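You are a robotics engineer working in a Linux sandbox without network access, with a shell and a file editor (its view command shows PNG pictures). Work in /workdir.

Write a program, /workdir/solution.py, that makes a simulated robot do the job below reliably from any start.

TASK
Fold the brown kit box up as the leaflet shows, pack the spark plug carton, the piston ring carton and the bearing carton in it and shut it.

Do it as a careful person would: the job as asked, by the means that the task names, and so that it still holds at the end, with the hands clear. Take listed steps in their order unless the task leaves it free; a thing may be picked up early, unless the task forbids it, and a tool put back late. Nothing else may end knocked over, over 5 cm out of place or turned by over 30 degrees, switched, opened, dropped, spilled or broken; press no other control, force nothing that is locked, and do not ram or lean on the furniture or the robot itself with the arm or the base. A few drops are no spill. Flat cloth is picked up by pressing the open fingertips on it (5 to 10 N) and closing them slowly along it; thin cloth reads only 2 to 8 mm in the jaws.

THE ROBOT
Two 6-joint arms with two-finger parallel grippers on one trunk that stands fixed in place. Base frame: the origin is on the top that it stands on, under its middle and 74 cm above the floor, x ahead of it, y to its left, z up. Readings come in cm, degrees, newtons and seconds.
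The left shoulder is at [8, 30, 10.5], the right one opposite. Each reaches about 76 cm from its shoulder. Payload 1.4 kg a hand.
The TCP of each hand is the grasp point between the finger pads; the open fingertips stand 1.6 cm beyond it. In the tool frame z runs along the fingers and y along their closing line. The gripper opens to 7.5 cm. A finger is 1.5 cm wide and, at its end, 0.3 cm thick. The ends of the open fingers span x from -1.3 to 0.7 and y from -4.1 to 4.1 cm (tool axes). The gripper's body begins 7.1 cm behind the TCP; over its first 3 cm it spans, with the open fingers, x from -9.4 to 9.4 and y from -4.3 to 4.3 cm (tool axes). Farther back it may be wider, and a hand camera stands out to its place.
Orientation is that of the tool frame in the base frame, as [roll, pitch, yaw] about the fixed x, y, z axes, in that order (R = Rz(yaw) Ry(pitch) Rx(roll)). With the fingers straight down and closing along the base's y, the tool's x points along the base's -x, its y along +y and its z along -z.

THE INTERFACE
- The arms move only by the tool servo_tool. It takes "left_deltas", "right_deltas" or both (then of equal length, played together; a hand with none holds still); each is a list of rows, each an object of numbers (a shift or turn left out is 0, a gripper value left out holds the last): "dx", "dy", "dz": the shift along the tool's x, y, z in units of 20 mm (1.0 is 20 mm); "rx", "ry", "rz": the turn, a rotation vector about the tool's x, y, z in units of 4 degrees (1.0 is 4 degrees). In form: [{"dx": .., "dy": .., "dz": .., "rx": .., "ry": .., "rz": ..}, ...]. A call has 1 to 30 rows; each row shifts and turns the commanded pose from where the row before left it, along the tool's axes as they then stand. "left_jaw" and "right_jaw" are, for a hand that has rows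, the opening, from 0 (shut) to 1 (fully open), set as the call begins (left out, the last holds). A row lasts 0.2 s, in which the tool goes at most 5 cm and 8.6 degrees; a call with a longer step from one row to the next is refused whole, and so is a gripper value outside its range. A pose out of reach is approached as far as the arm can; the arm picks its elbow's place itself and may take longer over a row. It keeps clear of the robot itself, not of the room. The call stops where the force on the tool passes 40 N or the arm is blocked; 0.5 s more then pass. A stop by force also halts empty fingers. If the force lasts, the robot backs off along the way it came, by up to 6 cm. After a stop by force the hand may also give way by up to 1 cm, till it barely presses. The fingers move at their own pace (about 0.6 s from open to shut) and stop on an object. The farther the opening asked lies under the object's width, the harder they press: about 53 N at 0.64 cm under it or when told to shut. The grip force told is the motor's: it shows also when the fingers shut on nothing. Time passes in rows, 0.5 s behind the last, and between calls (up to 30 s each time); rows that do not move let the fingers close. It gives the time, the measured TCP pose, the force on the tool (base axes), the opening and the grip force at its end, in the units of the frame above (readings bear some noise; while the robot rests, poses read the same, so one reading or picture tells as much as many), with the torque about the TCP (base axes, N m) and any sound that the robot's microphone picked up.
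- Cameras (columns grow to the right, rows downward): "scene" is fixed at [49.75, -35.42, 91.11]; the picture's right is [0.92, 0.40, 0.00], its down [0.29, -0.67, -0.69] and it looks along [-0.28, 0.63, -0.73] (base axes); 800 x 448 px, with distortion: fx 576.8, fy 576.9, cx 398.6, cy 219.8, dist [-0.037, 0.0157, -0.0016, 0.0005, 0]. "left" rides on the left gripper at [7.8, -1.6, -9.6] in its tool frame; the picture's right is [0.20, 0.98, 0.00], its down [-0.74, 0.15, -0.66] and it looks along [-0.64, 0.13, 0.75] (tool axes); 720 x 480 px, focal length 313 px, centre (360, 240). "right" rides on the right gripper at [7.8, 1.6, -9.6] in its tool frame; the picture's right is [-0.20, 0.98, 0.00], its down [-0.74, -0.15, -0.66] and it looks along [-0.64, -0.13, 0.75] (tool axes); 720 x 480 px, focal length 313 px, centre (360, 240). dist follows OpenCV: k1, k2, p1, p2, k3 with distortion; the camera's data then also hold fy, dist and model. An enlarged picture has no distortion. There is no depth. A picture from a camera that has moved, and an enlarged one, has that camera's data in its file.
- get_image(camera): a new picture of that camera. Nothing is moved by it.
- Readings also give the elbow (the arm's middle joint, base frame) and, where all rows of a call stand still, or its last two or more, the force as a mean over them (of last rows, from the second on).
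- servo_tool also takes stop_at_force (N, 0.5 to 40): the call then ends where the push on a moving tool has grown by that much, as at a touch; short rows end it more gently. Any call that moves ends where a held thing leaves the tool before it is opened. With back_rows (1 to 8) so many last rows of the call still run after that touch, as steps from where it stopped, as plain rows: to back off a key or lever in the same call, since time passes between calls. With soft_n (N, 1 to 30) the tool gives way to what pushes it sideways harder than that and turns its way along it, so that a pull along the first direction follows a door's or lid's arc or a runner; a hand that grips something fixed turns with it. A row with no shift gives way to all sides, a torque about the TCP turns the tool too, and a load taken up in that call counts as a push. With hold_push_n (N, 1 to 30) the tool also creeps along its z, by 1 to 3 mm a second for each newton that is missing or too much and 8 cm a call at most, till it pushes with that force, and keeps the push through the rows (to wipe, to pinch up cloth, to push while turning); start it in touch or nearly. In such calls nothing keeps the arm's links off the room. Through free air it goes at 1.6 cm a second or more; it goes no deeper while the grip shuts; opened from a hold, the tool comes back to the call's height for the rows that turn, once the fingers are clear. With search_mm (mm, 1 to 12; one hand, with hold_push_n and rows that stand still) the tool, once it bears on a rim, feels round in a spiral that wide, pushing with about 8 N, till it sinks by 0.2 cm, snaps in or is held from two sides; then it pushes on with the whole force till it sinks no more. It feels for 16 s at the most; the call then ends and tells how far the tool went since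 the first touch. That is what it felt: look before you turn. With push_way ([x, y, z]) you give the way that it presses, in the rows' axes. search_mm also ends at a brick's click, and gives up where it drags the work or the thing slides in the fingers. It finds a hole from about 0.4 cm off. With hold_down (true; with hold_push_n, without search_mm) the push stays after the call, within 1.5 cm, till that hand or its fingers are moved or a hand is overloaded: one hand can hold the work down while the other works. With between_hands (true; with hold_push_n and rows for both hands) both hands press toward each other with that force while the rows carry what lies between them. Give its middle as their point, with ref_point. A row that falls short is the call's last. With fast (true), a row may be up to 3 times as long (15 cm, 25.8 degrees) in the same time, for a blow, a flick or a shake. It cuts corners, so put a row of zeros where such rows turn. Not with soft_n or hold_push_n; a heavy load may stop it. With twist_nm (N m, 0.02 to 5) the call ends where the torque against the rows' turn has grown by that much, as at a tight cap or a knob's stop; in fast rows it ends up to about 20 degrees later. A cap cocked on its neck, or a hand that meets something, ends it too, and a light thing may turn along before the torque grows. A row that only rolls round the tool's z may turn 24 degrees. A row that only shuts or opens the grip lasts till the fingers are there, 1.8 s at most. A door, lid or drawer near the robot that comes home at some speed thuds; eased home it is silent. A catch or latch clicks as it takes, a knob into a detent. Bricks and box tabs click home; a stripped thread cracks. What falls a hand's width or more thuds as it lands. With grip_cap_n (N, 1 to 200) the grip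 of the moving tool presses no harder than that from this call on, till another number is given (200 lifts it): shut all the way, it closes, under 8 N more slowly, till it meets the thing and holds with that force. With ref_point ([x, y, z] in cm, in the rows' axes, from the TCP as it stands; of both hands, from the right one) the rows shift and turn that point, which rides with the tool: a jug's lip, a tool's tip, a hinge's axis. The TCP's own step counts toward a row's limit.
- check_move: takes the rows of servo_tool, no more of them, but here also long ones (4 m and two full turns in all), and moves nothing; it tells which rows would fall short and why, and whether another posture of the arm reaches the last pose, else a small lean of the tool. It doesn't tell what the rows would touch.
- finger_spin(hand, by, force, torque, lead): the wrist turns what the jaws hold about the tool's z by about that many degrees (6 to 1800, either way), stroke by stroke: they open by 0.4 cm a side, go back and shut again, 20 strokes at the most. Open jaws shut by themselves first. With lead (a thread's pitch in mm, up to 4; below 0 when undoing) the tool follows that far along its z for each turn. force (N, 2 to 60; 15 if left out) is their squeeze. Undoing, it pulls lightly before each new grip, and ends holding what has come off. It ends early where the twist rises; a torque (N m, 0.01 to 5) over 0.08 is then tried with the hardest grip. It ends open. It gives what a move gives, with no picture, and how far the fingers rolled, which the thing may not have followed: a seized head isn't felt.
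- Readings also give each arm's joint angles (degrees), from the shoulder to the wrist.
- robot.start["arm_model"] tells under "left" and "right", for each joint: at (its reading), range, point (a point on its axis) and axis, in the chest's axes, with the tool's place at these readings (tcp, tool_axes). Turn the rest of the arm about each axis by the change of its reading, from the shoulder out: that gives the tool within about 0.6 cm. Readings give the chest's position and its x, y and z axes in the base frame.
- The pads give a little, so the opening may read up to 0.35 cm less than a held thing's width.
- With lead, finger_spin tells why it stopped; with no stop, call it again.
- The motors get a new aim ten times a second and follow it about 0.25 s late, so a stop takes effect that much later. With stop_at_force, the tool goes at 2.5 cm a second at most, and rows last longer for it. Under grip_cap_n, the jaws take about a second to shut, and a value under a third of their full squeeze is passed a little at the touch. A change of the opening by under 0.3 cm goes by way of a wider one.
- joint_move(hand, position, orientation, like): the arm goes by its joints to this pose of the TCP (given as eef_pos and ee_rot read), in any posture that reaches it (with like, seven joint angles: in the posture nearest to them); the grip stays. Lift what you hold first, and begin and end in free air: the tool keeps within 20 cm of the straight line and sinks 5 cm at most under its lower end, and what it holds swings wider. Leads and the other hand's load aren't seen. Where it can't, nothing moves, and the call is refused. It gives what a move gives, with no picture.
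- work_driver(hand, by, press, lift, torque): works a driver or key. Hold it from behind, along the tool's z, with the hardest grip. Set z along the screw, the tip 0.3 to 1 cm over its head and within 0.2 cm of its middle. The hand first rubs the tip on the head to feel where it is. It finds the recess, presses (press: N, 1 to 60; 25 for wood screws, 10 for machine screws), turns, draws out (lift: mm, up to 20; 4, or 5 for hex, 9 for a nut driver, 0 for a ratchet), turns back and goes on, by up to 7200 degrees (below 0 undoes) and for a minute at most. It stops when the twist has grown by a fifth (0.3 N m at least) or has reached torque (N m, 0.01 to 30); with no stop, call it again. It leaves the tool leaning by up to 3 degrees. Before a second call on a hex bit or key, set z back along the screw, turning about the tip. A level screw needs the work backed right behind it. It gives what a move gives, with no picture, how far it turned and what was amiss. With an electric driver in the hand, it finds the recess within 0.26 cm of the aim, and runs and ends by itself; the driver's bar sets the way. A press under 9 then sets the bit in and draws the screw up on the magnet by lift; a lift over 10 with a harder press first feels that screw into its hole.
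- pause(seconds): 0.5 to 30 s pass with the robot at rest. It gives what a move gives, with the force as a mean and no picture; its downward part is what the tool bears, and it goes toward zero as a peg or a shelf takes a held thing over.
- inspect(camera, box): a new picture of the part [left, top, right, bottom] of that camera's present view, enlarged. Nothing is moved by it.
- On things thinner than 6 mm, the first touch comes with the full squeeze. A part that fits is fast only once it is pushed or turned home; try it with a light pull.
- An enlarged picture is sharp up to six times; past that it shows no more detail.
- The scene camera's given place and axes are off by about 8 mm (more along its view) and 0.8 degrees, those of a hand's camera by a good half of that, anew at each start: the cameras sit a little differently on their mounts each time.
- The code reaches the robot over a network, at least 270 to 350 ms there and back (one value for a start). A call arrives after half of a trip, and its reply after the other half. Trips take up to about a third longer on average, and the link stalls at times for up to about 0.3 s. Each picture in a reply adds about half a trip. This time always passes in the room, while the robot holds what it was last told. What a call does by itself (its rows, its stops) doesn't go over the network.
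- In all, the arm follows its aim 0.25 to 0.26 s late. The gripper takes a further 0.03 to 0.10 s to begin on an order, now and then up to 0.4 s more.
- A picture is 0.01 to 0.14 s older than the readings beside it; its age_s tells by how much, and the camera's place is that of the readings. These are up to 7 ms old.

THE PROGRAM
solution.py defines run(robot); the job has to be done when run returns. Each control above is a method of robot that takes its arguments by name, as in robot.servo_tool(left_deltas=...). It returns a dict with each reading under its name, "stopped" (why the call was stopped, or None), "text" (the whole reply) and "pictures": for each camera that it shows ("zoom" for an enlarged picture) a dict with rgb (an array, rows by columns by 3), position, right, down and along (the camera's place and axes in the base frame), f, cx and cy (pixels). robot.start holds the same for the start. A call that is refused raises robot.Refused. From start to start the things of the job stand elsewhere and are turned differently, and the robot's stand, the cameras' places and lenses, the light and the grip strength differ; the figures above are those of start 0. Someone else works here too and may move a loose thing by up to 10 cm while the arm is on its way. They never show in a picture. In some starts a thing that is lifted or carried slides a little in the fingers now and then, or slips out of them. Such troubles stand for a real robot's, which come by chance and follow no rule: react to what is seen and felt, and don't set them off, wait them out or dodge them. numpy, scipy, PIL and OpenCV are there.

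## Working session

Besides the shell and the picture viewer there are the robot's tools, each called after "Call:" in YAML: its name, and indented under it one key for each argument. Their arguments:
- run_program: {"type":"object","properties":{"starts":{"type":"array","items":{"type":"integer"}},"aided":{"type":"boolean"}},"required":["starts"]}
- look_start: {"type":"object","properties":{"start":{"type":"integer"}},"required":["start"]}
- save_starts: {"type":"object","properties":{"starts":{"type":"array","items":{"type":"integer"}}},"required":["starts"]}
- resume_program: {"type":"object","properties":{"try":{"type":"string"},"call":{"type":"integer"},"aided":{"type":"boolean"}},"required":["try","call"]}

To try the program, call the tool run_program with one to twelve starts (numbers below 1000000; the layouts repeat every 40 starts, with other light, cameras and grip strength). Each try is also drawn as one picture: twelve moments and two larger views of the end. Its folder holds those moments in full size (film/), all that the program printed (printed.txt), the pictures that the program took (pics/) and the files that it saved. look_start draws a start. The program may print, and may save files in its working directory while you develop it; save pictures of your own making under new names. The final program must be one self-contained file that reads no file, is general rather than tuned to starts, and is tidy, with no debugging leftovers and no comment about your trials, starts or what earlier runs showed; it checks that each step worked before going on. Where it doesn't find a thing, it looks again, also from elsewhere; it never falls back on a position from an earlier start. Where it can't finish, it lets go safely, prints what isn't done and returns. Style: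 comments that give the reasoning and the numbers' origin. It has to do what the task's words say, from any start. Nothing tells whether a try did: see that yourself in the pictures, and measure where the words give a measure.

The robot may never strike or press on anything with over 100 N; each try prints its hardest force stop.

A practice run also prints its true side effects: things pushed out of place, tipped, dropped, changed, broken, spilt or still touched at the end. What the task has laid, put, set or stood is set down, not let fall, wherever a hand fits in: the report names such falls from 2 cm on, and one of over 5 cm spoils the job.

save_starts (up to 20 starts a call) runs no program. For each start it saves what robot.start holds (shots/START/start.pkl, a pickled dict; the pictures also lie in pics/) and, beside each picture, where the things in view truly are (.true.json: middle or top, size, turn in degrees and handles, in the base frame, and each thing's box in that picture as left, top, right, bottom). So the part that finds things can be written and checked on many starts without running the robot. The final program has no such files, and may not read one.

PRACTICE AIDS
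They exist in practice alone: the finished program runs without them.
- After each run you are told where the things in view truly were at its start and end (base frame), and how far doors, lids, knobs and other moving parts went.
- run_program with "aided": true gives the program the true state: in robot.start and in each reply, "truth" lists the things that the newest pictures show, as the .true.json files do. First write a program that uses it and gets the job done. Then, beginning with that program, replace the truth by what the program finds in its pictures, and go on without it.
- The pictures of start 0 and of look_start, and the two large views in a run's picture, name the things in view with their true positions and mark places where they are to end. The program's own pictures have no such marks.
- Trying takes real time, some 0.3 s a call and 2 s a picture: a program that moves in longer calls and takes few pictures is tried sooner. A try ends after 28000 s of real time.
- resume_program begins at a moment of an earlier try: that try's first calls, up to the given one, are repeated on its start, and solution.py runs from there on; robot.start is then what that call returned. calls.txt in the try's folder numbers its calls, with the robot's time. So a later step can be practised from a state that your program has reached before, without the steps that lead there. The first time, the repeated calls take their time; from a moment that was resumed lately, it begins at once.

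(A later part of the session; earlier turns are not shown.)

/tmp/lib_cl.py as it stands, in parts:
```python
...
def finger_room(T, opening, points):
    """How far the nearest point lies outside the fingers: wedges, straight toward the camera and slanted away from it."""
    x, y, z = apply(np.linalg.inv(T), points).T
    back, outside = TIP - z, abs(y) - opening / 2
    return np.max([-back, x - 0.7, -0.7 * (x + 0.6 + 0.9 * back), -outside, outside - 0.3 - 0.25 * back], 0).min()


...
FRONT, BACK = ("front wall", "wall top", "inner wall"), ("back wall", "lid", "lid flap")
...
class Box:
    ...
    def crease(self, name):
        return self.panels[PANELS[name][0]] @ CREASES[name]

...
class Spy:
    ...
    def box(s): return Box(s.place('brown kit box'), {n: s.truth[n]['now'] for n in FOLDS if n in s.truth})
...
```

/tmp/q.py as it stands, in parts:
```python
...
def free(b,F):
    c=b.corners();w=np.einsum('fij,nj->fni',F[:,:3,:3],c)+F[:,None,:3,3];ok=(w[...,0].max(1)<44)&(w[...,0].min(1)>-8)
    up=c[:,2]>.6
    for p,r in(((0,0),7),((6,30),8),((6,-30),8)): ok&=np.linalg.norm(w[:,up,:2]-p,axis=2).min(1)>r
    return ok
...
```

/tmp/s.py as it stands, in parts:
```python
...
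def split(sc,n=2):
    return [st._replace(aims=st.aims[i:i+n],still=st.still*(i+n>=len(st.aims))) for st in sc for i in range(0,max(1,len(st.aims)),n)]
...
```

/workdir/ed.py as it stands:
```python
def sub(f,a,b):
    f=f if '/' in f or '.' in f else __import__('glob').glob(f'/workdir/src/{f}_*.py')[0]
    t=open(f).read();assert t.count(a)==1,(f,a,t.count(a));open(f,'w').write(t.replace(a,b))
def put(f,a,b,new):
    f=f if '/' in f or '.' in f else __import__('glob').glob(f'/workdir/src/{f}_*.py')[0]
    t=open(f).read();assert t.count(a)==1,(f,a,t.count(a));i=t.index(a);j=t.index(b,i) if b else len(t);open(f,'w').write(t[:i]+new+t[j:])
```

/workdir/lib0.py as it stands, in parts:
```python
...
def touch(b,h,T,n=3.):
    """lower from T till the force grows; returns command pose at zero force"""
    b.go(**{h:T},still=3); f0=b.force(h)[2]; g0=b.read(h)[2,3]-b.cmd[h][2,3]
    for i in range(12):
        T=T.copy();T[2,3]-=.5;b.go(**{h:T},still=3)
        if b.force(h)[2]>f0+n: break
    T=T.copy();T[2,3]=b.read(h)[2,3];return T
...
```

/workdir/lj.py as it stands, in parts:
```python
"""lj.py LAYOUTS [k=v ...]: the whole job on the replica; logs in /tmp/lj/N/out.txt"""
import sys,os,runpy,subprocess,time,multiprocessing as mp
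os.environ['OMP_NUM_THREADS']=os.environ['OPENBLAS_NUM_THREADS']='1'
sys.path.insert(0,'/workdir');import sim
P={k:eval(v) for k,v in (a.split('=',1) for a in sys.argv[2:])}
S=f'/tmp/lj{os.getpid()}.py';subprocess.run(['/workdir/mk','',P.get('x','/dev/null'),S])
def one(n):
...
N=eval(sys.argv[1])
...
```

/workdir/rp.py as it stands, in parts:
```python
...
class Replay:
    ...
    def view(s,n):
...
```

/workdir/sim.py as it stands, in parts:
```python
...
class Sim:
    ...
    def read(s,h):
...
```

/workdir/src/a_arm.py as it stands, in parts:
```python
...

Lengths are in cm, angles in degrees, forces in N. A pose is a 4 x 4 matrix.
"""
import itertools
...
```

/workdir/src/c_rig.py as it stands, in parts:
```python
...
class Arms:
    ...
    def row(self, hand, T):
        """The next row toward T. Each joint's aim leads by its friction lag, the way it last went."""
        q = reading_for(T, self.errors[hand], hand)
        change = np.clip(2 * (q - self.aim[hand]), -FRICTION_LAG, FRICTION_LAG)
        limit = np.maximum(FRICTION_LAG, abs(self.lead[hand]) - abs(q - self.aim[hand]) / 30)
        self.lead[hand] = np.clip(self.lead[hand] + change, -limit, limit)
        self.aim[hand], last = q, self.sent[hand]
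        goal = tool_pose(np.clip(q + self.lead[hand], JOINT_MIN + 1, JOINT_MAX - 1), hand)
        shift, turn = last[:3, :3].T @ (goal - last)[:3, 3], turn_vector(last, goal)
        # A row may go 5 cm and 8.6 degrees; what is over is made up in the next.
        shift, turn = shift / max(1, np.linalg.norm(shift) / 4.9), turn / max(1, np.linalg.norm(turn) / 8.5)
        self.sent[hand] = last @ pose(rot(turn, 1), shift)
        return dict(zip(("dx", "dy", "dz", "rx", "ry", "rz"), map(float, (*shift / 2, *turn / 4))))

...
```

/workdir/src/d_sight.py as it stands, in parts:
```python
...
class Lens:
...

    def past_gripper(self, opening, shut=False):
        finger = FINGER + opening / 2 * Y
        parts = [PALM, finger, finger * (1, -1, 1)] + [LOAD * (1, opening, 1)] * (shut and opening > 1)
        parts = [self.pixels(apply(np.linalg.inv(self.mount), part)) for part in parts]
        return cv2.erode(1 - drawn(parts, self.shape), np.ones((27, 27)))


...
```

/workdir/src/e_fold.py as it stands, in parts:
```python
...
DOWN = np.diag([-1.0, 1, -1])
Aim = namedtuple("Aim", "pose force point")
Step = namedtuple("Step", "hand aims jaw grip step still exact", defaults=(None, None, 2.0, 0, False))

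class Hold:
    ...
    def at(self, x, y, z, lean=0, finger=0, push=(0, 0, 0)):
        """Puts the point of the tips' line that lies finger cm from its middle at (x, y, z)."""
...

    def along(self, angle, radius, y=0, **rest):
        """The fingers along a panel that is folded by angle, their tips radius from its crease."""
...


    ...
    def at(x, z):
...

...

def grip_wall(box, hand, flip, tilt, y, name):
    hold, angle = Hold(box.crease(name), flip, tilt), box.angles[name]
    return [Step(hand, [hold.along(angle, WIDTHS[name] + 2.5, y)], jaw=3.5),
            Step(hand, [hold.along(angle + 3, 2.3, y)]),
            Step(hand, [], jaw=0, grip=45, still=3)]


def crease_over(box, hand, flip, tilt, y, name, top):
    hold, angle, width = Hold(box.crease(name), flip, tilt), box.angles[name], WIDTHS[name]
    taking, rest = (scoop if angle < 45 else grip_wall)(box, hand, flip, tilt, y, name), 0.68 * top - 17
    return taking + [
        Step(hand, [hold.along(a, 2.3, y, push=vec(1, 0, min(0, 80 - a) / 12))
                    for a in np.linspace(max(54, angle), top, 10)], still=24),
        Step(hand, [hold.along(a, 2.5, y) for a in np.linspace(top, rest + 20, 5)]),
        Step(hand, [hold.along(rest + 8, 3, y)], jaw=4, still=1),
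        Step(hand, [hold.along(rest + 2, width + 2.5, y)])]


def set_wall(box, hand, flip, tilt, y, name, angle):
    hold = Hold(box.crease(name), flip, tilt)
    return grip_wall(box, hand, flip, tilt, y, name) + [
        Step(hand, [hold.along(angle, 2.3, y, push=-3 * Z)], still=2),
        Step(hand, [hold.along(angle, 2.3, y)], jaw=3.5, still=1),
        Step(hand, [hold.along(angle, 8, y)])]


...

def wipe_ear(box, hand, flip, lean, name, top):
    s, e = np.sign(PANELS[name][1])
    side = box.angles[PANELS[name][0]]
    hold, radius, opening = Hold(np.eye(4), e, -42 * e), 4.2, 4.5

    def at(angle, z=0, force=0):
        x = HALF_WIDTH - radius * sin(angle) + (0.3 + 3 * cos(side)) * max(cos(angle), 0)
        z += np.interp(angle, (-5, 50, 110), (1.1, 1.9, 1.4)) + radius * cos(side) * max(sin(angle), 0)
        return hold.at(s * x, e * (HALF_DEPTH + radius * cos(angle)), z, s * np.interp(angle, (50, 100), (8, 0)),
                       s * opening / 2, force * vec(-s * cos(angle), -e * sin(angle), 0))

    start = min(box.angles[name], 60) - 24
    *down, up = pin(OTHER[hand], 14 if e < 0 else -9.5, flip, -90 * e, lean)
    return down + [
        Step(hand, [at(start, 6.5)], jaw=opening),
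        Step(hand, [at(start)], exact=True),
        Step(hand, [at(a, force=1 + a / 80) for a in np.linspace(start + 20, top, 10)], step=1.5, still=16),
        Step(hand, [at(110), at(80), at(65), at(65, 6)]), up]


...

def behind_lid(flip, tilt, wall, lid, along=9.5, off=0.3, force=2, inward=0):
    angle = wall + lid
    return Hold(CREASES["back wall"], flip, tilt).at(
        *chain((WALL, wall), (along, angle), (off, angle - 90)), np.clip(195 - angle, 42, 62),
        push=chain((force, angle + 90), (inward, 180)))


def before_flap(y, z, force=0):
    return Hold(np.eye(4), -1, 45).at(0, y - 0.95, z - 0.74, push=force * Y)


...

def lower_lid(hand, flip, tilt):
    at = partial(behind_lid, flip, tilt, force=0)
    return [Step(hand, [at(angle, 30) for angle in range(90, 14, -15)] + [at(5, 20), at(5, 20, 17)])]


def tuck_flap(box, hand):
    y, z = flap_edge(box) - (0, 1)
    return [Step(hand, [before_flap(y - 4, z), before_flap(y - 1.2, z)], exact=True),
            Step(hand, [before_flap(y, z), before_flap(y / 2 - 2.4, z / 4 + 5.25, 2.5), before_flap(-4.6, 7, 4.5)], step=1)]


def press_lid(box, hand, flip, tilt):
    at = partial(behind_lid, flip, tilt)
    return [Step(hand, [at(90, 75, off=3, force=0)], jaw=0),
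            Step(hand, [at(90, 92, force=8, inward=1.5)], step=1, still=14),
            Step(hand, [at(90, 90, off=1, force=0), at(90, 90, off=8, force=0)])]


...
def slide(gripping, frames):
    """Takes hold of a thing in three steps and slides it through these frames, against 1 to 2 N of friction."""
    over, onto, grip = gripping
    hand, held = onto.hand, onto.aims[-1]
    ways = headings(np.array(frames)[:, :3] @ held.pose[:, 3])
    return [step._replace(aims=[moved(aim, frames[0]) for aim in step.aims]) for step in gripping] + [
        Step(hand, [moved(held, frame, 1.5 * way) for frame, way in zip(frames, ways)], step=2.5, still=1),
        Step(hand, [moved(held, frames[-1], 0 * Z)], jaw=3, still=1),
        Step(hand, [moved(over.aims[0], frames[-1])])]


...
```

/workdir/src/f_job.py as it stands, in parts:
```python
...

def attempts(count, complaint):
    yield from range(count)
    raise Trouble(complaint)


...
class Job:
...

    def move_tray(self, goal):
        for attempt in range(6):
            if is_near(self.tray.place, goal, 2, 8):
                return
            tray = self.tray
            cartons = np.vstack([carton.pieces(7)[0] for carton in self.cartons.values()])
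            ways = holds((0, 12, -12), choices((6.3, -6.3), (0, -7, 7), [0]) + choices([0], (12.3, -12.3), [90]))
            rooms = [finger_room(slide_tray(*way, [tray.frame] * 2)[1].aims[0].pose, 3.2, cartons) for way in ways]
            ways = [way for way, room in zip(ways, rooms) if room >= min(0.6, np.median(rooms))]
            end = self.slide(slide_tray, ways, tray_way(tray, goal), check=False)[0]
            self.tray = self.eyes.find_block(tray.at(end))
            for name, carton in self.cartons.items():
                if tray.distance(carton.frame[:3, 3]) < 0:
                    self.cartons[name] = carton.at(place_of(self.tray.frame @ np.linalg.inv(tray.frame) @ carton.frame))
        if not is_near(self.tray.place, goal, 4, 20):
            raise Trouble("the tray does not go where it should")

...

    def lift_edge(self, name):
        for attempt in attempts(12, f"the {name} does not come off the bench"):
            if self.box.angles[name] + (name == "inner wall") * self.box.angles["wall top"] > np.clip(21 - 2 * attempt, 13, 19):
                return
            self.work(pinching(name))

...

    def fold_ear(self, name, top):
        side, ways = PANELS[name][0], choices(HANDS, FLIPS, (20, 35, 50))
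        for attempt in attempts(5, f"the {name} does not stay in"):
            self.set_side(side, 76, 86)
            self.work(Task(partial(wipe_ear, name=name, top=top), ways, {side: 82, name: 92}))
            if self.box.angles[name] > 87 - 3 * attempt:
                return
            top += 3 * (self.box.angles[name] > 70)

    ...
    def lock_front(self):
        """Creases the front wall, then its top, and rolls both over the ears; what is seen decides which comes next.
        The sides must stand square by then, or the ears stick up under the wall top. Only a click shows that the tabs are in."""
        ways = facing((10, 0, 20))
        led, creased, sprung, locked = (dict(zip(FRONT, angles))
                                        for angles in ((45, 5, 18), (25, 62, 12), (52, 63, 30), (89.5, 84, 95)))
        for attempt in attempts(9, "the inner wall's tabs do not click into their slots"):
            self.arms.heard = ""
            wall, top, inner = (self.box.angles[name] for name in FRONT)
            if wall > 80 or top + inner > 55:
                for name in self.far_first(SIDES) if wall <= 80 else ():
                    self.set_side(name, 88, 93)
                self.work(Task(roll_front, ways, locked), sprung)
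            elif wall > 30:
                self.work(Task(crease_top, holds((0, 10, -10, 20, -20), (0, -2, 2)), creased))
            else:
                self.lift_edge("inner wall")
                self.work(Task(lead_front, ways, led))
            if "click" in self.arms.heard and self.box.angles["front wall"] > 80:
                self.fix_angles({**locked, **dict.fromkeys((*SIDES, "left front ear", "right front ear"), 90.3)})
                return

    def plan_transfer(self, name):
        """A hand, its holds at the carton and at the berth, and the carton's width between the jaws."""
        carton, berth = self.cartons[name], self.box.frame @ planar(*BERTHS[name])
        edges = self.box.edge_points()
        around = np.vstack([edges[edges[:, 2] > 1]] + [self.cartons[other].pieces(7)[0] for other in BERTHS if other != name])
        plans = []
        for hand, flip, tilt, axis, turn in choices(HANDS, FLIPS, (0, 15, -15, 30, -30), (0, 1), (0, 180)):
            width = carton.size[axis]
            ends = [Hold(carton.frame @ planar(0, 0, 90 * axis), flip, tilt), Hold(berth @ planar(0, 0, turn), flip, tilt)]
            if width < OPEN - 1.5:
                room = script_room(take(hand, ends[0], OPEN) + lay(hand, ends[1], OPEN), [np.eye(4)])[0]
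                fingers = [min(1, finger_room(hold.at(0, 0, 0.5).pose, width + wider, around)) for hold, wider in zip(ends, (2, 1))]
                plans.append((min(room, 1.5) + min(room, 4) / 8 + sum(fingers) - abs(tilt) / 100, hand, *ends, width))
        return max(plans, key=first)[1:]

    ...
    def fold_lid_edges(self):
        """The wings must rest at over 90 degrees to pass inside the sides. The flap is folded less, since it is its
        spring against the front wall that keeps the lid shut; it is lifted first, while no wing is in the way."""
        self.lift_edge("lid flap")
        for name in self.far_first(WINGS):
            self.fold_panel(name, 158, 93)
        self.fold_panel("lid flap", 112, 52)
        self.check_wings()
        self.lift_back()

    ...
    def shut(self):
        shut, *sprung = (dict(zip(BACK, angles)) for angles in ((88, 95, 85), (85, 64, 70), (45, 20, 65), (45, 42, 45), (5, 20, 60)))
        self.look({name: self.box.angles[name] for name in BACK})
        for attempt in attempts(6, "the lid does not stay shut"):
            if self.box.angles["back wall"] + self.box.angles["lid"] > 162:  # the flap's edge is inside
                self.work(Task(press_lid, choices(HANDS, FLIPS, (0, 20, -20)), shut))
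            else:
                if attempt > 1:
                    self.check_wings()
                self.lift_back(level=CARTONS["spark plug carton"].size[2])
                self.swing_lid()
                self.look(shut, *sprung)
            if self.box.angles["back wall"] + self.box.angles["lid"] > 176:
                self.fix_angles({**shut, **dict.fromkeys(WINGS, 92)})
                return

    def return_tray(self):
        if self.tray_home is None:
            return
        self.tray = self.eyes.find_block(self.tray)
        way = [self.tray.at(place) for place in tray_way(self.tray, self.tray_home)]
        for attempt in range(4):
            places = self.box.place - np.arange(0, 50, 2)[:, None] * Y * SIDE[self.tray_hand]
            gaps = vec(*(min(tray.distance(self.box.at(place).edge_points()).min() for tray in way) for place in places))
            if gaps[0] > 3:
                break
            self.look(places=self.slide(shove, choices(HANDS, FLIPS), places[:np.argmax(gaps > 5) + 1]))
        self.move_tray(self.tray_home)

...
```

```bash
cd /workdir; cat > /tmp/e2.py <<'E'
import sys,re;sys.path.insert(0,'/workdir')
from ed import *
import glob
def doc(f,name,text):
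    p=glob.glob(f'/workdir/src/{f}_*.py')[0];t=open(p).read()
    m=list(re.finditer(rf'^( *)(def {name}\(.*\)|class {name}):\n',t,re.M));assert len(m)==1,(name,len(m));m=m[0];ind=m[1]+'    '
    body=ind+'"""'+('\n'+ind).join(text.split('\n'))+'"""\n'+('\n' if m[2].startswith('class') else '')
    open(p,'w').write(t[:m.end()]+body+t[m.end():])
sub('a','''Lengths are in cm, angles in degrees, forces in N. A pose is a 4 x 4 matrix.
''','''The hands' cameras match a hinged model of the box to its edges, which gives its place and the angle of every
crease. Each fold is a short script in the box's frame. It is played where the arms have room for it, if need be
after sliding the box there, and is then checked by sight and repeated as needed. The joints are soft, so a force
is had by aiming beyond the point of touch.

Lengths are in cm, angles in degrees, forces in N. A pose is a 4 x 4 matrix.
''')
doc('a','reading_for','The joint readings that put the TCP truly at T.')
doc('b','within','Whether points lie in a convex outline that runs anticlockwise.')
doc('d','past_gripper','The part of the picture that the gripper and its load leave free.')
doc('d','picture',"A new view. The first seven of each camera, with open jaws, also give its colour cast and its seat.")
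doc('e','grip_wall','Takes a standing panel from above, the fingertips 2.3 cm from its crease.')
doc('e','crease_over','''Folds a panel over to top and holds it there for 5 s, while the crease sets; it then springs back by a third
and 17 degrees. Past upright the hand also bears down, or the crease would lift the box instead of bending.''')
doc('e','set_wall','Leads a panel that is creased already to a slightly different angle.')
doc('e','wipe_ear','''While the other hand pins the box down, one fingertip sweeps an ear round its upright crease, 4.2 cm out on its
6 cm. The tip goes low, but rises with the ear, which swings upward as its side leans out.''')
doc('e','behind_lid',"Shut fingertips at the lid's outer face, along cm from its crease, when back wall and lid stand at these angles.")
doc('e','before_flap',"Fingertips that point at the flap from the front, 45 degrees down.")
doc('e','lower_lid',"Lets a raised lid sink back on the fingertips, so that it does not spring.")
doc('e','tuck_flap',"Bends the flap in by its edge, till that hangs behind the inner wall (y = -6, 5.5 cm high).")
doc('e','press_lid',"Presses the lid 2 degrees past level and holds it there for 3 s, so that its crease sets.")
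doc('e','headings',"The way that a track runs at each of its points; it fades where the track stands still.")
doc('f','Job',"The steps of the job. It keeps what was last seen of each thing, and counts how often each way to do a task failed.")
doc('f','attempts',"Counts the tries at a step, and gives up with the complaint if the loop is not left before they run out.")
doc('f','box_way',"Places that lead the box to goal, 2.5 cm clear of the tray.")
doc('f','move_tray',"Slides the tray by its rim, taken where the fingers are clear of the cartons. Those ride along.")
doc('f','lift_edge',"At 19 degrees a panel's edge is 1.5 cm up and a finger passes under it with ease; at 13 it just does.")
doc('f','fold_ear',"The side leans out a little meanwhile, so that the ear swings in clear of the floor. One that springs back too far is bent farther.")
doc('f','pack',"Goes on till the carton has been laid down and is then seen where it should lie.")
doc('f','check_wings',"Looks at each wing afresh, and folds it again if it stands out too far to enter the box.")
doc('f','shut',"Back wall and lid add up to 180 degrees when the lid lies level; it must do so with the hands off it.")
doc('f','return_tray',"Pushes the shut box out of the tray's way, if need be, and slides the tray back to where it stood.")
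doc('g','run',"Does the steps in turn. If one cannot be done, it lets go and tells what is left.")
sub('f','''"""The side leans out a little meanwhile, so that the ear swings in clear of the floor. One that springs back too far is bent farther."""''','''"""The side leans out a little meanwhile, so that the ear swings in clear of the floor.
        One that springs back too far is bent farther the next time."""''')
sub('f','''        The sides must stand square by then, or the ears stick up under the wall top. Only a click shows that the tabs are in."""''','''        The sides must stand square by then, or the ears stick up under the wall top. A click tells that the tabs are in."""''')
sub('f','''                fingers = [min(1, finger_room(hold.at(0, 0, 0.5).pose, width + wider, around)) for hold, wider in zip(ends, (2, 1))]
''','''                fingers = [min(1, finger_room(hold.at(0, 0, 0.5).pose, width + wider, around))
                           for hold, wider in zip(ends, (2, 1))]
''')
sub('f','''        shut, *sprung = (dict(zip(BACK, angles)) for angles in ((88, 95, 85), (85, 64, 70), (45, 20, 65), (45, 42, 45), (5, 20, 60)))
''','''        shut, *sprung = (dict(zip(BACK, angles))
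                         for angles in ((88, 95, 85), (85, 64, 70), (45, 20, 65), (45, 42, 45), (5, 20, 60)))
''')
sub('e','''Aim = namedtuple("Aim", "pose force point")
''','''# An aim is a pose of the TCP and the force to push with there, at a point of the tool. A script is a list of steps: each
# sets the opening and the grip, goes through its aims at step cm a row, rests for still rows, and settles if it is exact.
Aim = namedtuple("Aim", "pose force point")
''')
E
python3 /tmp/e2.py; ./mk ''; timeout 560 python3 lj.py [16,25] last=1; cat /tmp/lj/25/out.txt | head -30 | cut -c1-150
```

```text
16 127s move box:4  > :8 DONE END clock 343 
25 135s move box:4  > :8 DONE END clock 349 
== 0 find the things and make room call 0 clock 0
17 move tray to [29.5,31,-90]
26 spot black [29.3,31.1,-89]  z -0.0 0
28 look [23.7,-22,102]
28 move box to [22,0,116]
35 to [22,0,116]
37 look [23.6,-2.1,129]
42 to [22,0,116]
44 look [21.9,0.3,118]
47 look [21.9,0.3,118]
== 1 raise the sides call 47 clock 84
47 > pinch_up ls right -1 10 0 room 4.3
59 look [21.5,0.9,119] ls=22
59 > crease_over ls right -1 0 0 room 4.2
71 look [21.5,1.1,120] ls=58
71 move box to [22,0,132]
78 to [22,0,132]
80 look [23.2,-0.5,134]
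80 > crease_over ls right -1 12 0 room 2.6
91 look [22.6,0.4,134] ls=78 lfe=-2 lbe=-1
91 > crease_over ls right -1 20 0 room 5.4
102 look [22,1.2,134] ls=82 lfe=-0 lbe=-0
102 > pinch_up iw left 1 0 0 room 4.3
114 look [21.4,0.4,134] iw=22
114 > pinch_up rs right 1 0 -3 room 2.4
126 look [22,-0.5,132] rs=22
126 move box to [22,0,100]
133 to [22,0,100]
135 look [21.7,-0.4,100]
135 > crease_over rs left 1 0 0 room 2.6
```

Call:
run_program:
  starts: [62,63,65,66,67,70,73,74,76,77,79,96]
  aided: true

```text
start 62: the program ran to its end; ended at 2161 s after 802 calls; force stops 1, the hardest at 40 N; side effects: none; picture: runs/060_start62/film.png
truly, at the start (base frame, cm): brown kit box middle [17.6, 6.2, 0.2], turned -82.0 degrees; spark plug carton middle [26.9, -24.6, 1.5], turned -12.0 degrees; brown kit box inside top [17.8, 6.3, 0.3], turned -82.0 degrees; piston ring carton middle [25.4, -32.3, 1.3], turned -12.0 degrees; bearing carton middle [23.7, -40.5, 1.4], turned -12.0 degrees; brown kit box left lid wing middle [34.8, 19.5, 0.2], turned to 0.0 degrees (shut 90.0, open 0.0); spares tray middle [25.3, -32.6, 0.5], turned -12.0 degrees; brown kit box left back ear middle [25.3, 19.3, 0.2], turned to 0.0 degrees (shut 90.0, open 0.0); red work t-shirt middle [56.8, 39.7, 4.4], its own corners (two of the hem, then the upper outer ends) [[66.2, 40.5, 0.4], [55.8, 37.8, 0.2], [64.9, 52.6, 1.2], [63.7, 33.8, 0.1]], the middle of its top edge [45.8, 42.9, 0.4], 12% lying open; blue work shorts middle [56.6, -40.1, 3.4], its own corners (two of the hem, then the upper outer ends) [[61.2, -41.1, 0.1], [60.3, -28.2, 0.1], [49.9, -28.3, 0.5], [47.3, -43.1, 0.2]], the middle of its top edge [54.6, -32.5, 0.1], 18% lying open; brown kit box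 lid flap middle [44.5, 10.2, 0.2], turned to 0.0 degrees (shut 90.0, open 0.0); brown kit box lid middle [36.0, 8.9, 0.2], turned to -0.0 degrees (shut 90.0, open 0.0); brown kit box back wall middle [27.1, 7.6, 0.2], turned to -0.0 degrees (shut 90.0, open 0.0); brown kit box left side middle [15.9, 17.9, 0.2], turned to -0.0 degrees (shut 90.0, open 0.0); brown kit box right back ear middle [28.7, -4.1, 0.2], turned to 0.0 degrees (shut 90.0, open 0.0); brown kit box right lid wing middle [37.9, -1.6, 0.2], turned to 0.0 degrees (shut 90.0, open 0.0)
truly, at the end (base frame, cm): brown kit box inside top [29.6, -1.7, 0.3], turned -14.0 degrees; spares tray middle [24.8, -32.5, 0.5], turned -13.0 degrees; red work t-shirt middle [56.8, 39.7, 4.4], its own corners (two of the hem, then the upper outer ends) [[66.2, 40.5, 0.4], [55.8, 37.8, 0.2], [64.9, 52.6, 1.2], [63.7, 33.8, 0.1]], the middle of its top edge [45.8, 42.9, 0.4], 12% lying open; blue work shorts middle [56.6, -40.1, 3.4], its own corners (two of the hem, then the upper outer ends) [[61.2, -41.1, 0.1], [60.3, -28.2, 0.1], [49.9, -28.3, 0.5], [47.3, -43.1, 0.2]], the middle of its top edge [54.6, -32.5, 0.1], 18% lying open; brown kit box wall top middle [28.0, -8.3, 5.5], turned to 84.2 degrees (shut 90.0, open 0.0); brown kit box front wall middle [27.9, -8.7, 2.8], turned to 89.5 degrees (shut 90.0, open 0.0); brown kit box inner wall middle [28.1, -8.0, 2.9], turned to 95.0 degrees (shut 90.0, open 0.0); brown kit box lid flap middle [28.2, -7.5, 2.8], turned to 85.6 degrees (shut 90.0, open 0.0); brown kit box back wall middle [31.2, 4.9, 2.8], turned to 87.9 degrees (shut 90.0, open 0.0); brown kit box right side middle [38.4, -4.1, 2.8], turned to 89.9 degrees (shut 90.0, open 0.0); brown kit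 box lid middle [29.7, -1.2, 5.2], turned to 94.2 degrees (shut 90.0, open 0.0); brown kit box left lid wing middle [21.3, 0.6, 3.2], turned to 91.8 degrees (shut 90.0, open 0.0); brown kit box left side middle [20.7, 0.2, 2.8], turned to 91.4 degrees (shut 90.0, open 0.0); box folding leaflet middle [59.1, -1.7, 13.3], turned -94.0 degrees
truly, parts that move: brown kit box left lid wing turns from 90 (shut) to 0 (open) degrees: 0 at the start, 0 to 156.1 on the way, 91.8 at the end; brown kit box left back ear turns from 90 (shut) to 0 (open) degrees: 0 at the start, -43.8 to 158.5 on the way, 90.6 at the end; brown kit box lid flap turns from 90 (shut) to 0 (open) degrees: 0 at the start, 0 to 113.3 on the way, 85.6 at the end; brown kit box lid turns from 90 (shut) to 0 (open) degrees: -0 at the start, -1.6 to 94.2 on the way, 94.2 at the end; brown kit box back wall turns from 90 (shut) to 0 (open) degrees: -0 at the start, -1.1 to 90.5 on the way, 87.9 at the end; brown kit box left side turns from 90 (shut) to 0 (open) degrees: -0 at the start, -0 to 152.3 on the way, 91.4 at the end; brown kit box right back ear turns from 90 (shut) to 0 (open) degrees: 0 at the start, -45.8 to 171.3 on the way, 91.6 at the end; brown kit box right lid wing turns from 90 (shut) to 0 (open) degrees: 0 at the start, 0 to 158.5 on the way, 92.7 at the end

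start 63: the program ran to its end; ended at 1961 s after 733 calls; force stops 0; side effects: none; picture: runs/060_start63/film.png
truly, at the start (base frame, cm): brown kit box middle [20.1, -14.6, 0.2], turned 93.0 degrees; spark plug carton middle [28.6, 13.4, 1.5], turned -84.0 degrees; brown kit box inside top [19.9, -14.6, 0.3], turned 93.0 degrees; piston ring carton middle [20.8, 12.6, 1.3], turned -84.0 degrees; bearing carton middle [12.5, 11.7, 1.4], turned -84.0 degrees; brown kit box left front ear middle [30.3, -25.8, 0.2], turned to -0.0 degrees (shut 90.0, open 0.0); brown kit box inner wall middle [35.6, -13.7, 0.2], turned to -0.0 degrees (shut 90.0, open 0.0); brown kit box wall top middle [32.7, -13.8, 0.2], turned to -0.0 degrees (shut 90.0, open 0.0); brown kit box front wall middle [29.7, -14.0, 0.2], turned to -0.0 degrees (shut 90.0, open 0.0); brown kit box left side middle [20.8, -26.4, 0.2], turned to -0.0 degrees (shut 90.0, open 0.0); spares tray middle [20.4, 12.5, 0.5], turned -84.0 degrees; brown kit box left back ear middle [11.3, -26.9, 0.2], turned to 0.0 degrees (shut 90.0, open 0.0); brown kit box right front ear middle [28.9, -2.2, 0.2], turned to -0.0 degrees (shut 90.0, open 0.0); brown kit box back wall middle [10.6, -15.1, 0.2], turned to -0.0 degrees (shut 90.0, open 0.0); brown kit box right side middle [19.4, -2.8, 0.2], turned to -0.0 degrees (shut 90.0, open 0.0); brown kit box left lid wing middle [1.8, -26.3, 0.2], turned to 0.0 degrees (shut 90.0, open 0.0)
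truly, at the end (base frame, cm): brown kit box back wall middle [31.4, -13.5, 2.8], turned to 87.8 degrees (shut 90.0, open 0.0); brown kit box lid middle [29.6, -7.5, 5.2], turned to 94.2 degrees (shut 90.0, open 0.0); spares tray middle [20.4, 11.8, 0.5], turned -83.0 degrees; brown kit box right side middle [20.7, -9.5, 2.8], turned to 91.3 degrees (shut 90.0, open 0.0); brown kit box left side middle [38.1, -4.2, 2.8], turned to 89.9 degrees (shut 90.0, open 0.0); brown kit box wall top middle [27.4, -0.5, 5.4], turned to 91.8 degrees (shut 90.0, open 0.0); brown kit box lid flap middle [27.7, -1.3, 2.8], turned to 85.6 degrees (shut 90.0, open 0.0); brown kit box front wall middle [27.3, -0.2, 2.8], turned to 89.5 degrees (shut 90.0, open 0.0)
truly, parts that move: brown kit box left front ear turns from 90 (shut) to 0 (open) degrees: -0 at the start, -42.3 to 166.2 on the way, 89.6 at the end; brown kit box inner wall turns from 90 (shut) to 0 (open) degrees: -0 at the start, -0.1 to 110.3 on the way, 87.5 at the end; brown kit box wall top turns from 90 (shut) to 0 (open) degrees: -0 at the start, -1.1 to 100.9 on the way, 91.8 at the end; brown kit box front wall turns from 90 (shut) to 0 (open) degrees: -0 at the start, -0.3 to 90.6 on the way, 89.5 at the end; brown kit box left side turns from 90 (shut) to 0 (open) degrees: -0 at the start, -0 to 151.9 on the way, 89.9 at the end; brown kit box left back ear turns from 90 (shut) to 0 (open) degrees: 0 at the start, -42.6 to 161.2 on the way, 89.7 at the end; brown kit box right front ear turns from 90 (shut) to 0 (open) degrees: -0 at the start, -39.4 to 162.9 on the way, 89.6 at the end; brown kit box back wall turns from 90 (shut) to 0 (open) degrees: -0 at the start, -2 to 90.6 on the way, 87.8 at the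 end

start 65: the program ran to its end; ended at 2243 s after 835 calls; force stops 0; side effects: none; picture: runs/060_start65/film.png
truly, at the start (base frame, cm): brown kit box middle [23.7, -22.0, 0.2], turned 102.0 degrees; spark plug carton middle [22.8, 13.6, 1.5], turned -95.0 degrees; brown kit box inside top [23.6, -22.1, 0.3], turned 102.0 degrees; piston ring carton middle [15.0, 14.2, 1.3], turned -95.0 degrees; bearing carton middle [6.7, 14.9, 1.4], turned -95.0 degrees; brown kit box left front ear middle [35.5, -31.6, 0.2], turned to -0.0 degrees (shut 90.0, open 0.0); brown kit box inner wall middle [38.9, -18.8, 0.2], turned to -0.0 degrees (shut 90.0, open 0.0); brown kit box wall top middle [36.0, -19.4, 0.2], turned to -0.0 degrees (shut 90.0, open 0.0); brown kit box front wall middle [33.1, -20.0, 0.2], turned to -0.0 degrees (shut 90.0, open 0.0); brown kit box left side middle [26.2, -33.6, 0.2], turned to -0.0 degrees (shut 90.0, open 0.0); brown kit box right front ear middle [30.5, -8.5, 0.2], turned to -0.0 degrees (shut 90.0, open 0.0); brown kit box left back ear middle [16.9, -35.6, 0.2], turned to 0.0 degrees (shut 90.0, open 0.0); brown kit box back wall middle [14.4, -24.1, 0.2], turned to -0.0 degrees (shut 90.0, open 0.0); brown kit box right side middle [21.2, -10.5, 0.2], turned to -0.0 degrees (shut 90.0, open 0.0); spares tray middle [14.7, 14.3, 0.5], turned -95.0 degrees; brown kit box right back ear middle [12.0, -12.5, 0.2], turned to 0.0 degrees (shut 90.0, open 0.0)
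truly, at the end (base frame, cm): brown kit box middle [31.2, -6.9, 0.2], turned -162.0 degrees; brown kit box back wall middle [33.3, -13.5, 2.8], turned to 87.9 degrees (shut 90.0, open 0.0); brown kit box lid middle [31.4, -7.5, 5.2], turned to 94.6 degrees (shut 90.0, open 0.0); brown kit box right side middle [22.5, -9.7, 2.8], turned to 91.3 degrees (shut 90.0, open 0.0); spares tray middle [14.9, 14.5, 0.5], turned -95.0 degrees; brown kit box left lid wing middle [39.5, -4.7, 3.2], turned to 92.9 degrees (shut 90.0, open 0.0); brown kit box left side middle [39.9, -4.0, 2.8], turned to 89.9 degrees (shut 90.0, open 0.0); brown kit box wall top middle [29.1, -0.6, 5.5], turned to 85.0 degrees (shut 90.0, open 0.0); brown kit box front wall middle [29.0, -0.3, 2.8], turned to 89.5 degrees (shut 90.0, open 0.0)
truly, parts that move: brown kit box left front ear turns from 90 (shut) to 0 (open) degrees: -0 at the start, -42.2 to 164.7 on the way, 89.6 at the end; brown kit box inner wall turns from 90 (shut) to 0 (open) degrees: -0 at the start, -0.4 to 113 on the way, 94.2 at the end; brown kit box wall top turns from 90 (shut) to 0 (open) degrees: -0 at the start, -0 to 89.7 on the way, 85 at the end; brown kit box front wall turns from 90 (shut) to 0 (open) degrees: -0 at the start, -0.3 to 91.2 on the way, 89.5 at the end; brown kit box left side turns from 90 (shut) to 0 (open) degrees: -0 at the start, -0 to 151.9 on the way, 89.9 at the end; brown kit box right front ear turns from 90 (shut) to 0 (open) degrees: -0 at the start, -51.2 to 157.3 on the way, 89.6 at the end; brown kit box left back ear turns from 90 (shut) to 0 (open) degrees: 0 at the start, -42.6 to 168.4 on the way, 91 at the end; brown kit box back wall turns from 90 (shut) to 0 (open) degrees: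 -0 at the start, -1.7 to 90.6 on the way, 87.9 at the end

start 66: the program ran to its end; ended at 2127 s after 809 calls; force stops 2, the hardest at 40 N; side effects: none; picture: runs/060_start66/film.png
truly, at the start (base frame, cm): brown kit box middle [20.5, -11.5, 0.2], turned 155.0 degrees; brown kit box inside top [20.4, -11.7, 0.3], turned 155.0 degrees; piston ring carton middle [24.0, 22.6, 1.3], turned 180.0 degrees; bearing carton middle [24.1, 31.0, 1.4], turned 180.0 degrees; brown kit box left back ear middle [27.2, -25.1, 0.2], turned to 0.0 degrees (shut 90.0, open 0.0); brown kit box left side middle [31.2, -16.5, 0.2], turned to -0.0 degrees (shut 90.0, open 0.0); spares tray middle [24.0, 23.0, 0.5], turned 180.0 degrees; brown kit box left lid wing middle [22.2, -33.2, 0.2], turned to 0.0 degrees (shut 90.0, open 0.0); brown kit box left front ear middle [35.2, -7.9, 0.2], turned to -0.0 degrees (shut 90.0, open 0.0); brown kit box back wall middle [16.4, -20.2, 0.2], turned to -0.0 degrees (shut 90.0, open 0.0); brown kit box lid middle [12.6, -28.4, 0.2], turned to 0.0 degrees (shut 90.0, open 0.0); brown kit box inner wall middle [27.0, 2.5, 0.2], turned to 0.0 degrees (shut 90.0, open 0.0); brown kit box front wall middle [24.5, -2.8, 0.2], turned to -0.0 degrees (shut 90.0, open 0.0); brown kit box lid flap middle [9.0, -36.2, 0.2], turned to 0.0 degrees (shut 90.0, open 0.0); brown kit box wall top middle [25.8, -0.1, 0.2], turned to -0.0 degrees (shut 90.0, open 0.0); brown kit box right back ear middle [5.8, -15.2, 0.2], turned to 0.0 degrees (shut 90.0, open 0.0)
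truly, at the end (base frame, cm): spares tray middle [23.0, 23.5, 0.5], turned 178.0 degrees; brown kit box back wall middle [32.7, -9.4, 2.8], turned to 88.0 degrees (shut 90.0, open 0.0); brown kit box wall top middle [29.1, 3.7, 5.5], turned to 85.0 degrees (shut 90.0, open 0.0); brown kit box lid middle [31.0, -3.3, 5.1], turned to 94.9 degrees (shut 90.0, open 0.0); brown kit box front wall middle [29.0, 4.0, 2.8], turned to 89.5 degrees (shut 90.0, open 0.0); brown kit box inner wall middle [29.2, 3.3, 2.9], turned to 94.2 degrees (shut 90.0, open 0.0); brown kit box right side middle [22.1, -5.0, 2.8], turned to 91.3 degrees (shut 90.0, open 0.0); brown kit box lid flap middle [29.3, 2.9, 2.6], turned to 84.9 degrees (shut 90.0, open 0.0); brown kit box left lid wing middle [39.3, -0.9, 3.1], turned to 93.0 degrees (shut 90.0, open 0.0); brown kit box left side middle [39.6, -0.3, 2.8], turned to 91.4 degrees (shut 90.0, open 0.0)
truly, parts that move: brown kit box left back ear turns from 90 (shut) to 0 (open) degrees: 0 at the start, -47.7 to 171.6 on the way, 92.4 at the end; brown kit box left side turns from 90 (shut) to 0 (open) degrees: -0 at the start, -0 to 153.3 on the way, 91.4 at the end; brown kit box left lid wing turns from 90 (shut) to 0 (open) degrees: 0 at the start, 0 to 158.7 on the way, 93 at the end; brown kit box left front ear turns from 90 (shut) to 0 (open) degrees: -0 at the start, -47.4 to 165.1 on the way, 89.6 at the end; brown kit box back wall turns from 90 (shut) to 0 (open) degrees: -0 at the start, -1 to 90.5 on the way, 88 at the end; brown kit box lid turns from 90 (shut) to 0 (open) degrees: 0 at the start, -1.4 to 94.9 on the way, 94.9 at the end; brown kit box inner wall turns from 90 (shut) to 0 (open) degrees: 0 at the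 start, -0.1 to 110.1 on the way, 94.2 at the end; brown kit box front wall turns from 90 (shut) to 0 (open) degrees: -0 at the start, -0.2 to 90.7 on the way, 89.5 at the end

start 67: the program ran to its end; ended at 2018 s after 765 calls; force stops 0; side effects: none; picture: runs/060_start67/film.png
truly, at the start (base frame, cm): brown kit box middle [22.0, -22.1, 0.2], turned 72.0 degrees; spark plug carton middle [29.2, 4.5, 1.5], turned -119.0 degrees; brown kit box inside top [21.8, -22.0, 0.3], turned 72.0 degrees; piston ring carton middle [22.4, 8.2, 1.3], turned -119.0 degrees; bearing carton middle [15.0, 12.2, 1.4], turned -119.0 degrees; brown kit box inner wall middle [36.7, -26.9, 0.2], turned to -0.0 degrees (shut 90.0, open 0.0); brown kit box wall top middle [33.9, -26.0, 0.2], turned to -0.0 degrees (shut 90.0, open 0.0); brown kit box front wall middle [31.1, -25.1, 0.2], turned to -0.0 degrees (shut 90.0, open 0.0); brown kit box left front ear middle [27.3, -36.2, 0.2], turned to -0.0 degrees (shut 90.0, open 0.0); brown kit box right front ear middle [34.7, -13.8, 0.2], turned to -0.0 degrees (shut 90.0, open 0.0); brown kit box left side middle [18.3, -33.3, 0.2], turned to -0.0 degrees (shut 90.0, open 0.0); brown kit box right side middle [25.7, -10.8, 0.2], turned to -0.0 degrees (shut 90.0, open 0.0); spares tray middle [22.0, 8.4, 0.5], turned -119.0 degrees; brown kit box back wall middle [12.9, -19.1, 0.2], turned to -0.0 degrees (shut 90.0, open 0.0); brown kit box left back ear middle [9.3, -30.3, 0.2], turned to 0.0 degrees (shut 90.0, open 0.0); brown kit box right back ear middle [16.7, -7.9, 0.2], turned to 0.0 degrees (shut 90.0, open 0.0)
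truly, at the end (base frame, cm): brown kit box middle [32.9, -17.7, 0.2], turned -164.0 degrees; brown kit box back wall middle [34.8, -24.4, 2.8], turned to 87.8 degrees (shut 90.0, open 0.0); brown kit box lid middle [33.1, -18.4, 5.1], turned to 95.1 degrees (shut 90.0, open 0.0); brown kit box right lid wing middle [24.7, -20.5, 3.1], turned to 91.6 degrees (shut 90.0, open 0.0); brown kit box right side middle [24.2, -20.2, 2.8], turned to 91.3 degrees (shut 90.0, open 0.0); brown kit box left lid wing middle [41.3, -15.8, 3.1], turned to 92.8 degrees (shut 90.0, open 0.0); brown kit box left side middle [41.7, -15.2, 2.8], turned to 91.4 degrees (shut 90.0, open 0.0); brown kit box wall top middle [31.1, -11.3, 5.5], turned to 90.2 degrees (shut 90.0, open 0.0); brown kit box inner wall middle [31.2, -11.7, 2.8], turned to 89.0 degrees (shut 90.0, open 0.0); brown kit box front wall middle [31.0, -11.0, 2.8], turned to 89.5 degrees (shut 90.0, open 0.0); spares tray middle [21.7, 8.2, 0.5], turned -117.0 degrees
truly, parts that move: brown kit box inner wall turns from 90 (shut) to 0 (open) degrees: -0 at the start, -0.1 to 110.8 on the way, 89 at the end; brown kit box wall top turns from 90 (shut) to 0 (open) degrees: -0 at the start, -0.4 to 103.6 on the way, 90.2 at the end; brown kit box front wall turns from 90 (shut) to 0 (open) degrees: -0 at the start, -0.3 to 90.6 on the way, 89.5 at the end; brown kit box left front ear turns from 90 (shut) to 0 (open) degrees: -0 at the start, -44.8 to 162.7 on the way, 89.6 at the end; brown kit box right front ear turns from 90 (shut) to 0 (open) degrees: -0 at the start, -40.4 to 160.4 on the way, 89.6 at the end; brown kit box left side turns from 90 (shut) to 0 (open) degrees: -0 at the start, -0 to 152.6 on the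 way, 91.4 at the end; brown kit box right side turns from 90 (shut) to 0 (open) degrees: -0 at the start, -0 to 151.5 on the way, 91.3 at the end; brown kit box back wall turns from 90 (shut) to 0 (open) degrees: -0 at the start, -1 to 90.5 on the way, 87.8 at the end

start 70: the program ran to its end; ended at 1913 s after 727 calls; force stops 0; side effects: none; picture: runs/060_start70/film.png
truly, at the start (base frame, cm): brown kit box middle [20.4, -9.4, 0.2], turned 70.0 degrees; spark plug carton middle [31.7, 18.8, 1.5], turned -84.0 degrees; brown kit box inside top [20.3, -9.3, 0.3], turned 70.0 degrees; piston ring carton middle [23.9, 17.9, 1.3], turned -84.0 degrees; bearing carton middle [15.6, 17.0, 1.4], turned -84.0 degrees; brown kit box inner wall middle [35.0, -14.8, 0.2], turned to -0.0 degrees (shut 90.0, open 0.0); brown kit box left front ear middle [25.2, -23.8, 0.2], turned to -0.0 degrees (shut 90.0, open 0.0); brown kit box wall top middle [32.2, -13.8, 0.2], turned to -0.0 degrees (shut 90.0, open 0.0); spares tray middle [23.5, 17.9, 0.5], turned -84.0 degrees; brown kit box front wall middle [29.4, -12.7, 0.2], turned to -0.0 degrees (shut 90.0, open 0.0); brown kit box left side middle [16.3, -20.5, 0.2], turned to -0.0 degrees (shut 90.0, open 0.0); brown kit box right front ear middle [33.5, -1.7, 0.2], turned to -0.0 degrees (shut 90.0, open 0.0); brown kit box right back ear middle [15.7, 5.0, 0.2], turned to 0.0 degrees (shut 90.0, open 0.0); brown kit box left back ear middle [7.4, -17.2, 0.2], turned to 0.0 degrees (shut 90.0, open 0.0); brown kit box back wall middle [11.5, -6.1, 0.2], turned to -0.0 degrees (shut 90.0, open 0.0)
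truly, at the end (base frame, cm): brown kit box middle [30.4, -1.5, 0.2], turned -165.0 degrees; spares tray middle [23.5, 18.0, 0.5], turned -83.0 degrees; brown kit box back wall middle [32.2, -8.3, 2.8], turned to 87.8 degrees (shut 90.0, open 0.0); brown kit box wall top middle [28.6, 4.9, 5.5], turned to 86.7 degrees (shut 90.0, open 0.0); brown kit box front wall middle [28.5, 5.2, 2.8], turned to 89.5 degrees (shut 90.0, open 0.0); brown kit box lid middle [30.6, -2.2, 5.1], turned to 95.0 degrees (shut 90.0, open 0.0); brown kit box right side middle [21.6, -3.9, 2.8], turned to 91.3 degrees (shut 90.0, open 0.0); brown kit box left side middle [39.1, 0.9, 2.8], turned to 91.3 degrees (shut 90.0, open 0.0)
truly, parts that move: brown kit box inner wall turns from 90 (shut) to 0 (open) degrees: -0 at the start, -0.1 to 110.2 on the way, 92.5 at the end; brown kit box left front ear turns from 90 (shut) to 0 (open) degrees: -0 at the start, -43 to 164.1 on the way, 89.6 at the end; brown kit box wall top turns from 90 (shut) to 0 (open) degrees: -0 at the start, -1 to 96.9 on the way, 86.7 at the end; brown kit box front wall turns from 90 (shut) to 0 (open) degrees: -0 at the start, -0.2 to 90.6 on the way, 89.5 at the end; brown kit box left side turns from 90 (shut) to 0 (open) degrees: -0 at the start, -0 to 152.1 on the way, 91.3 at the end; brown kit box right front ear turns from 90 (shut) to 0 (open) degrees: -0 at the start, -39.1 to 161.6 on the way, 89.6 at the end; brown kit box right back ear turns from 90 (shut) to 0 (open) degrees: 0 at the start, -39.4 to 159.4 on the way, 90.5 at the end; brown kit box left back ear turns from 90 (shut) to 0 (open) degrees: 0 at the start, -43.3 to 165.7 on the way, 90.7 at the end

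start 73: the program ran to its end; ended at 1970 s after 757 calls; force stops 0; side effects: none; picture: runs/060_start73/film.png
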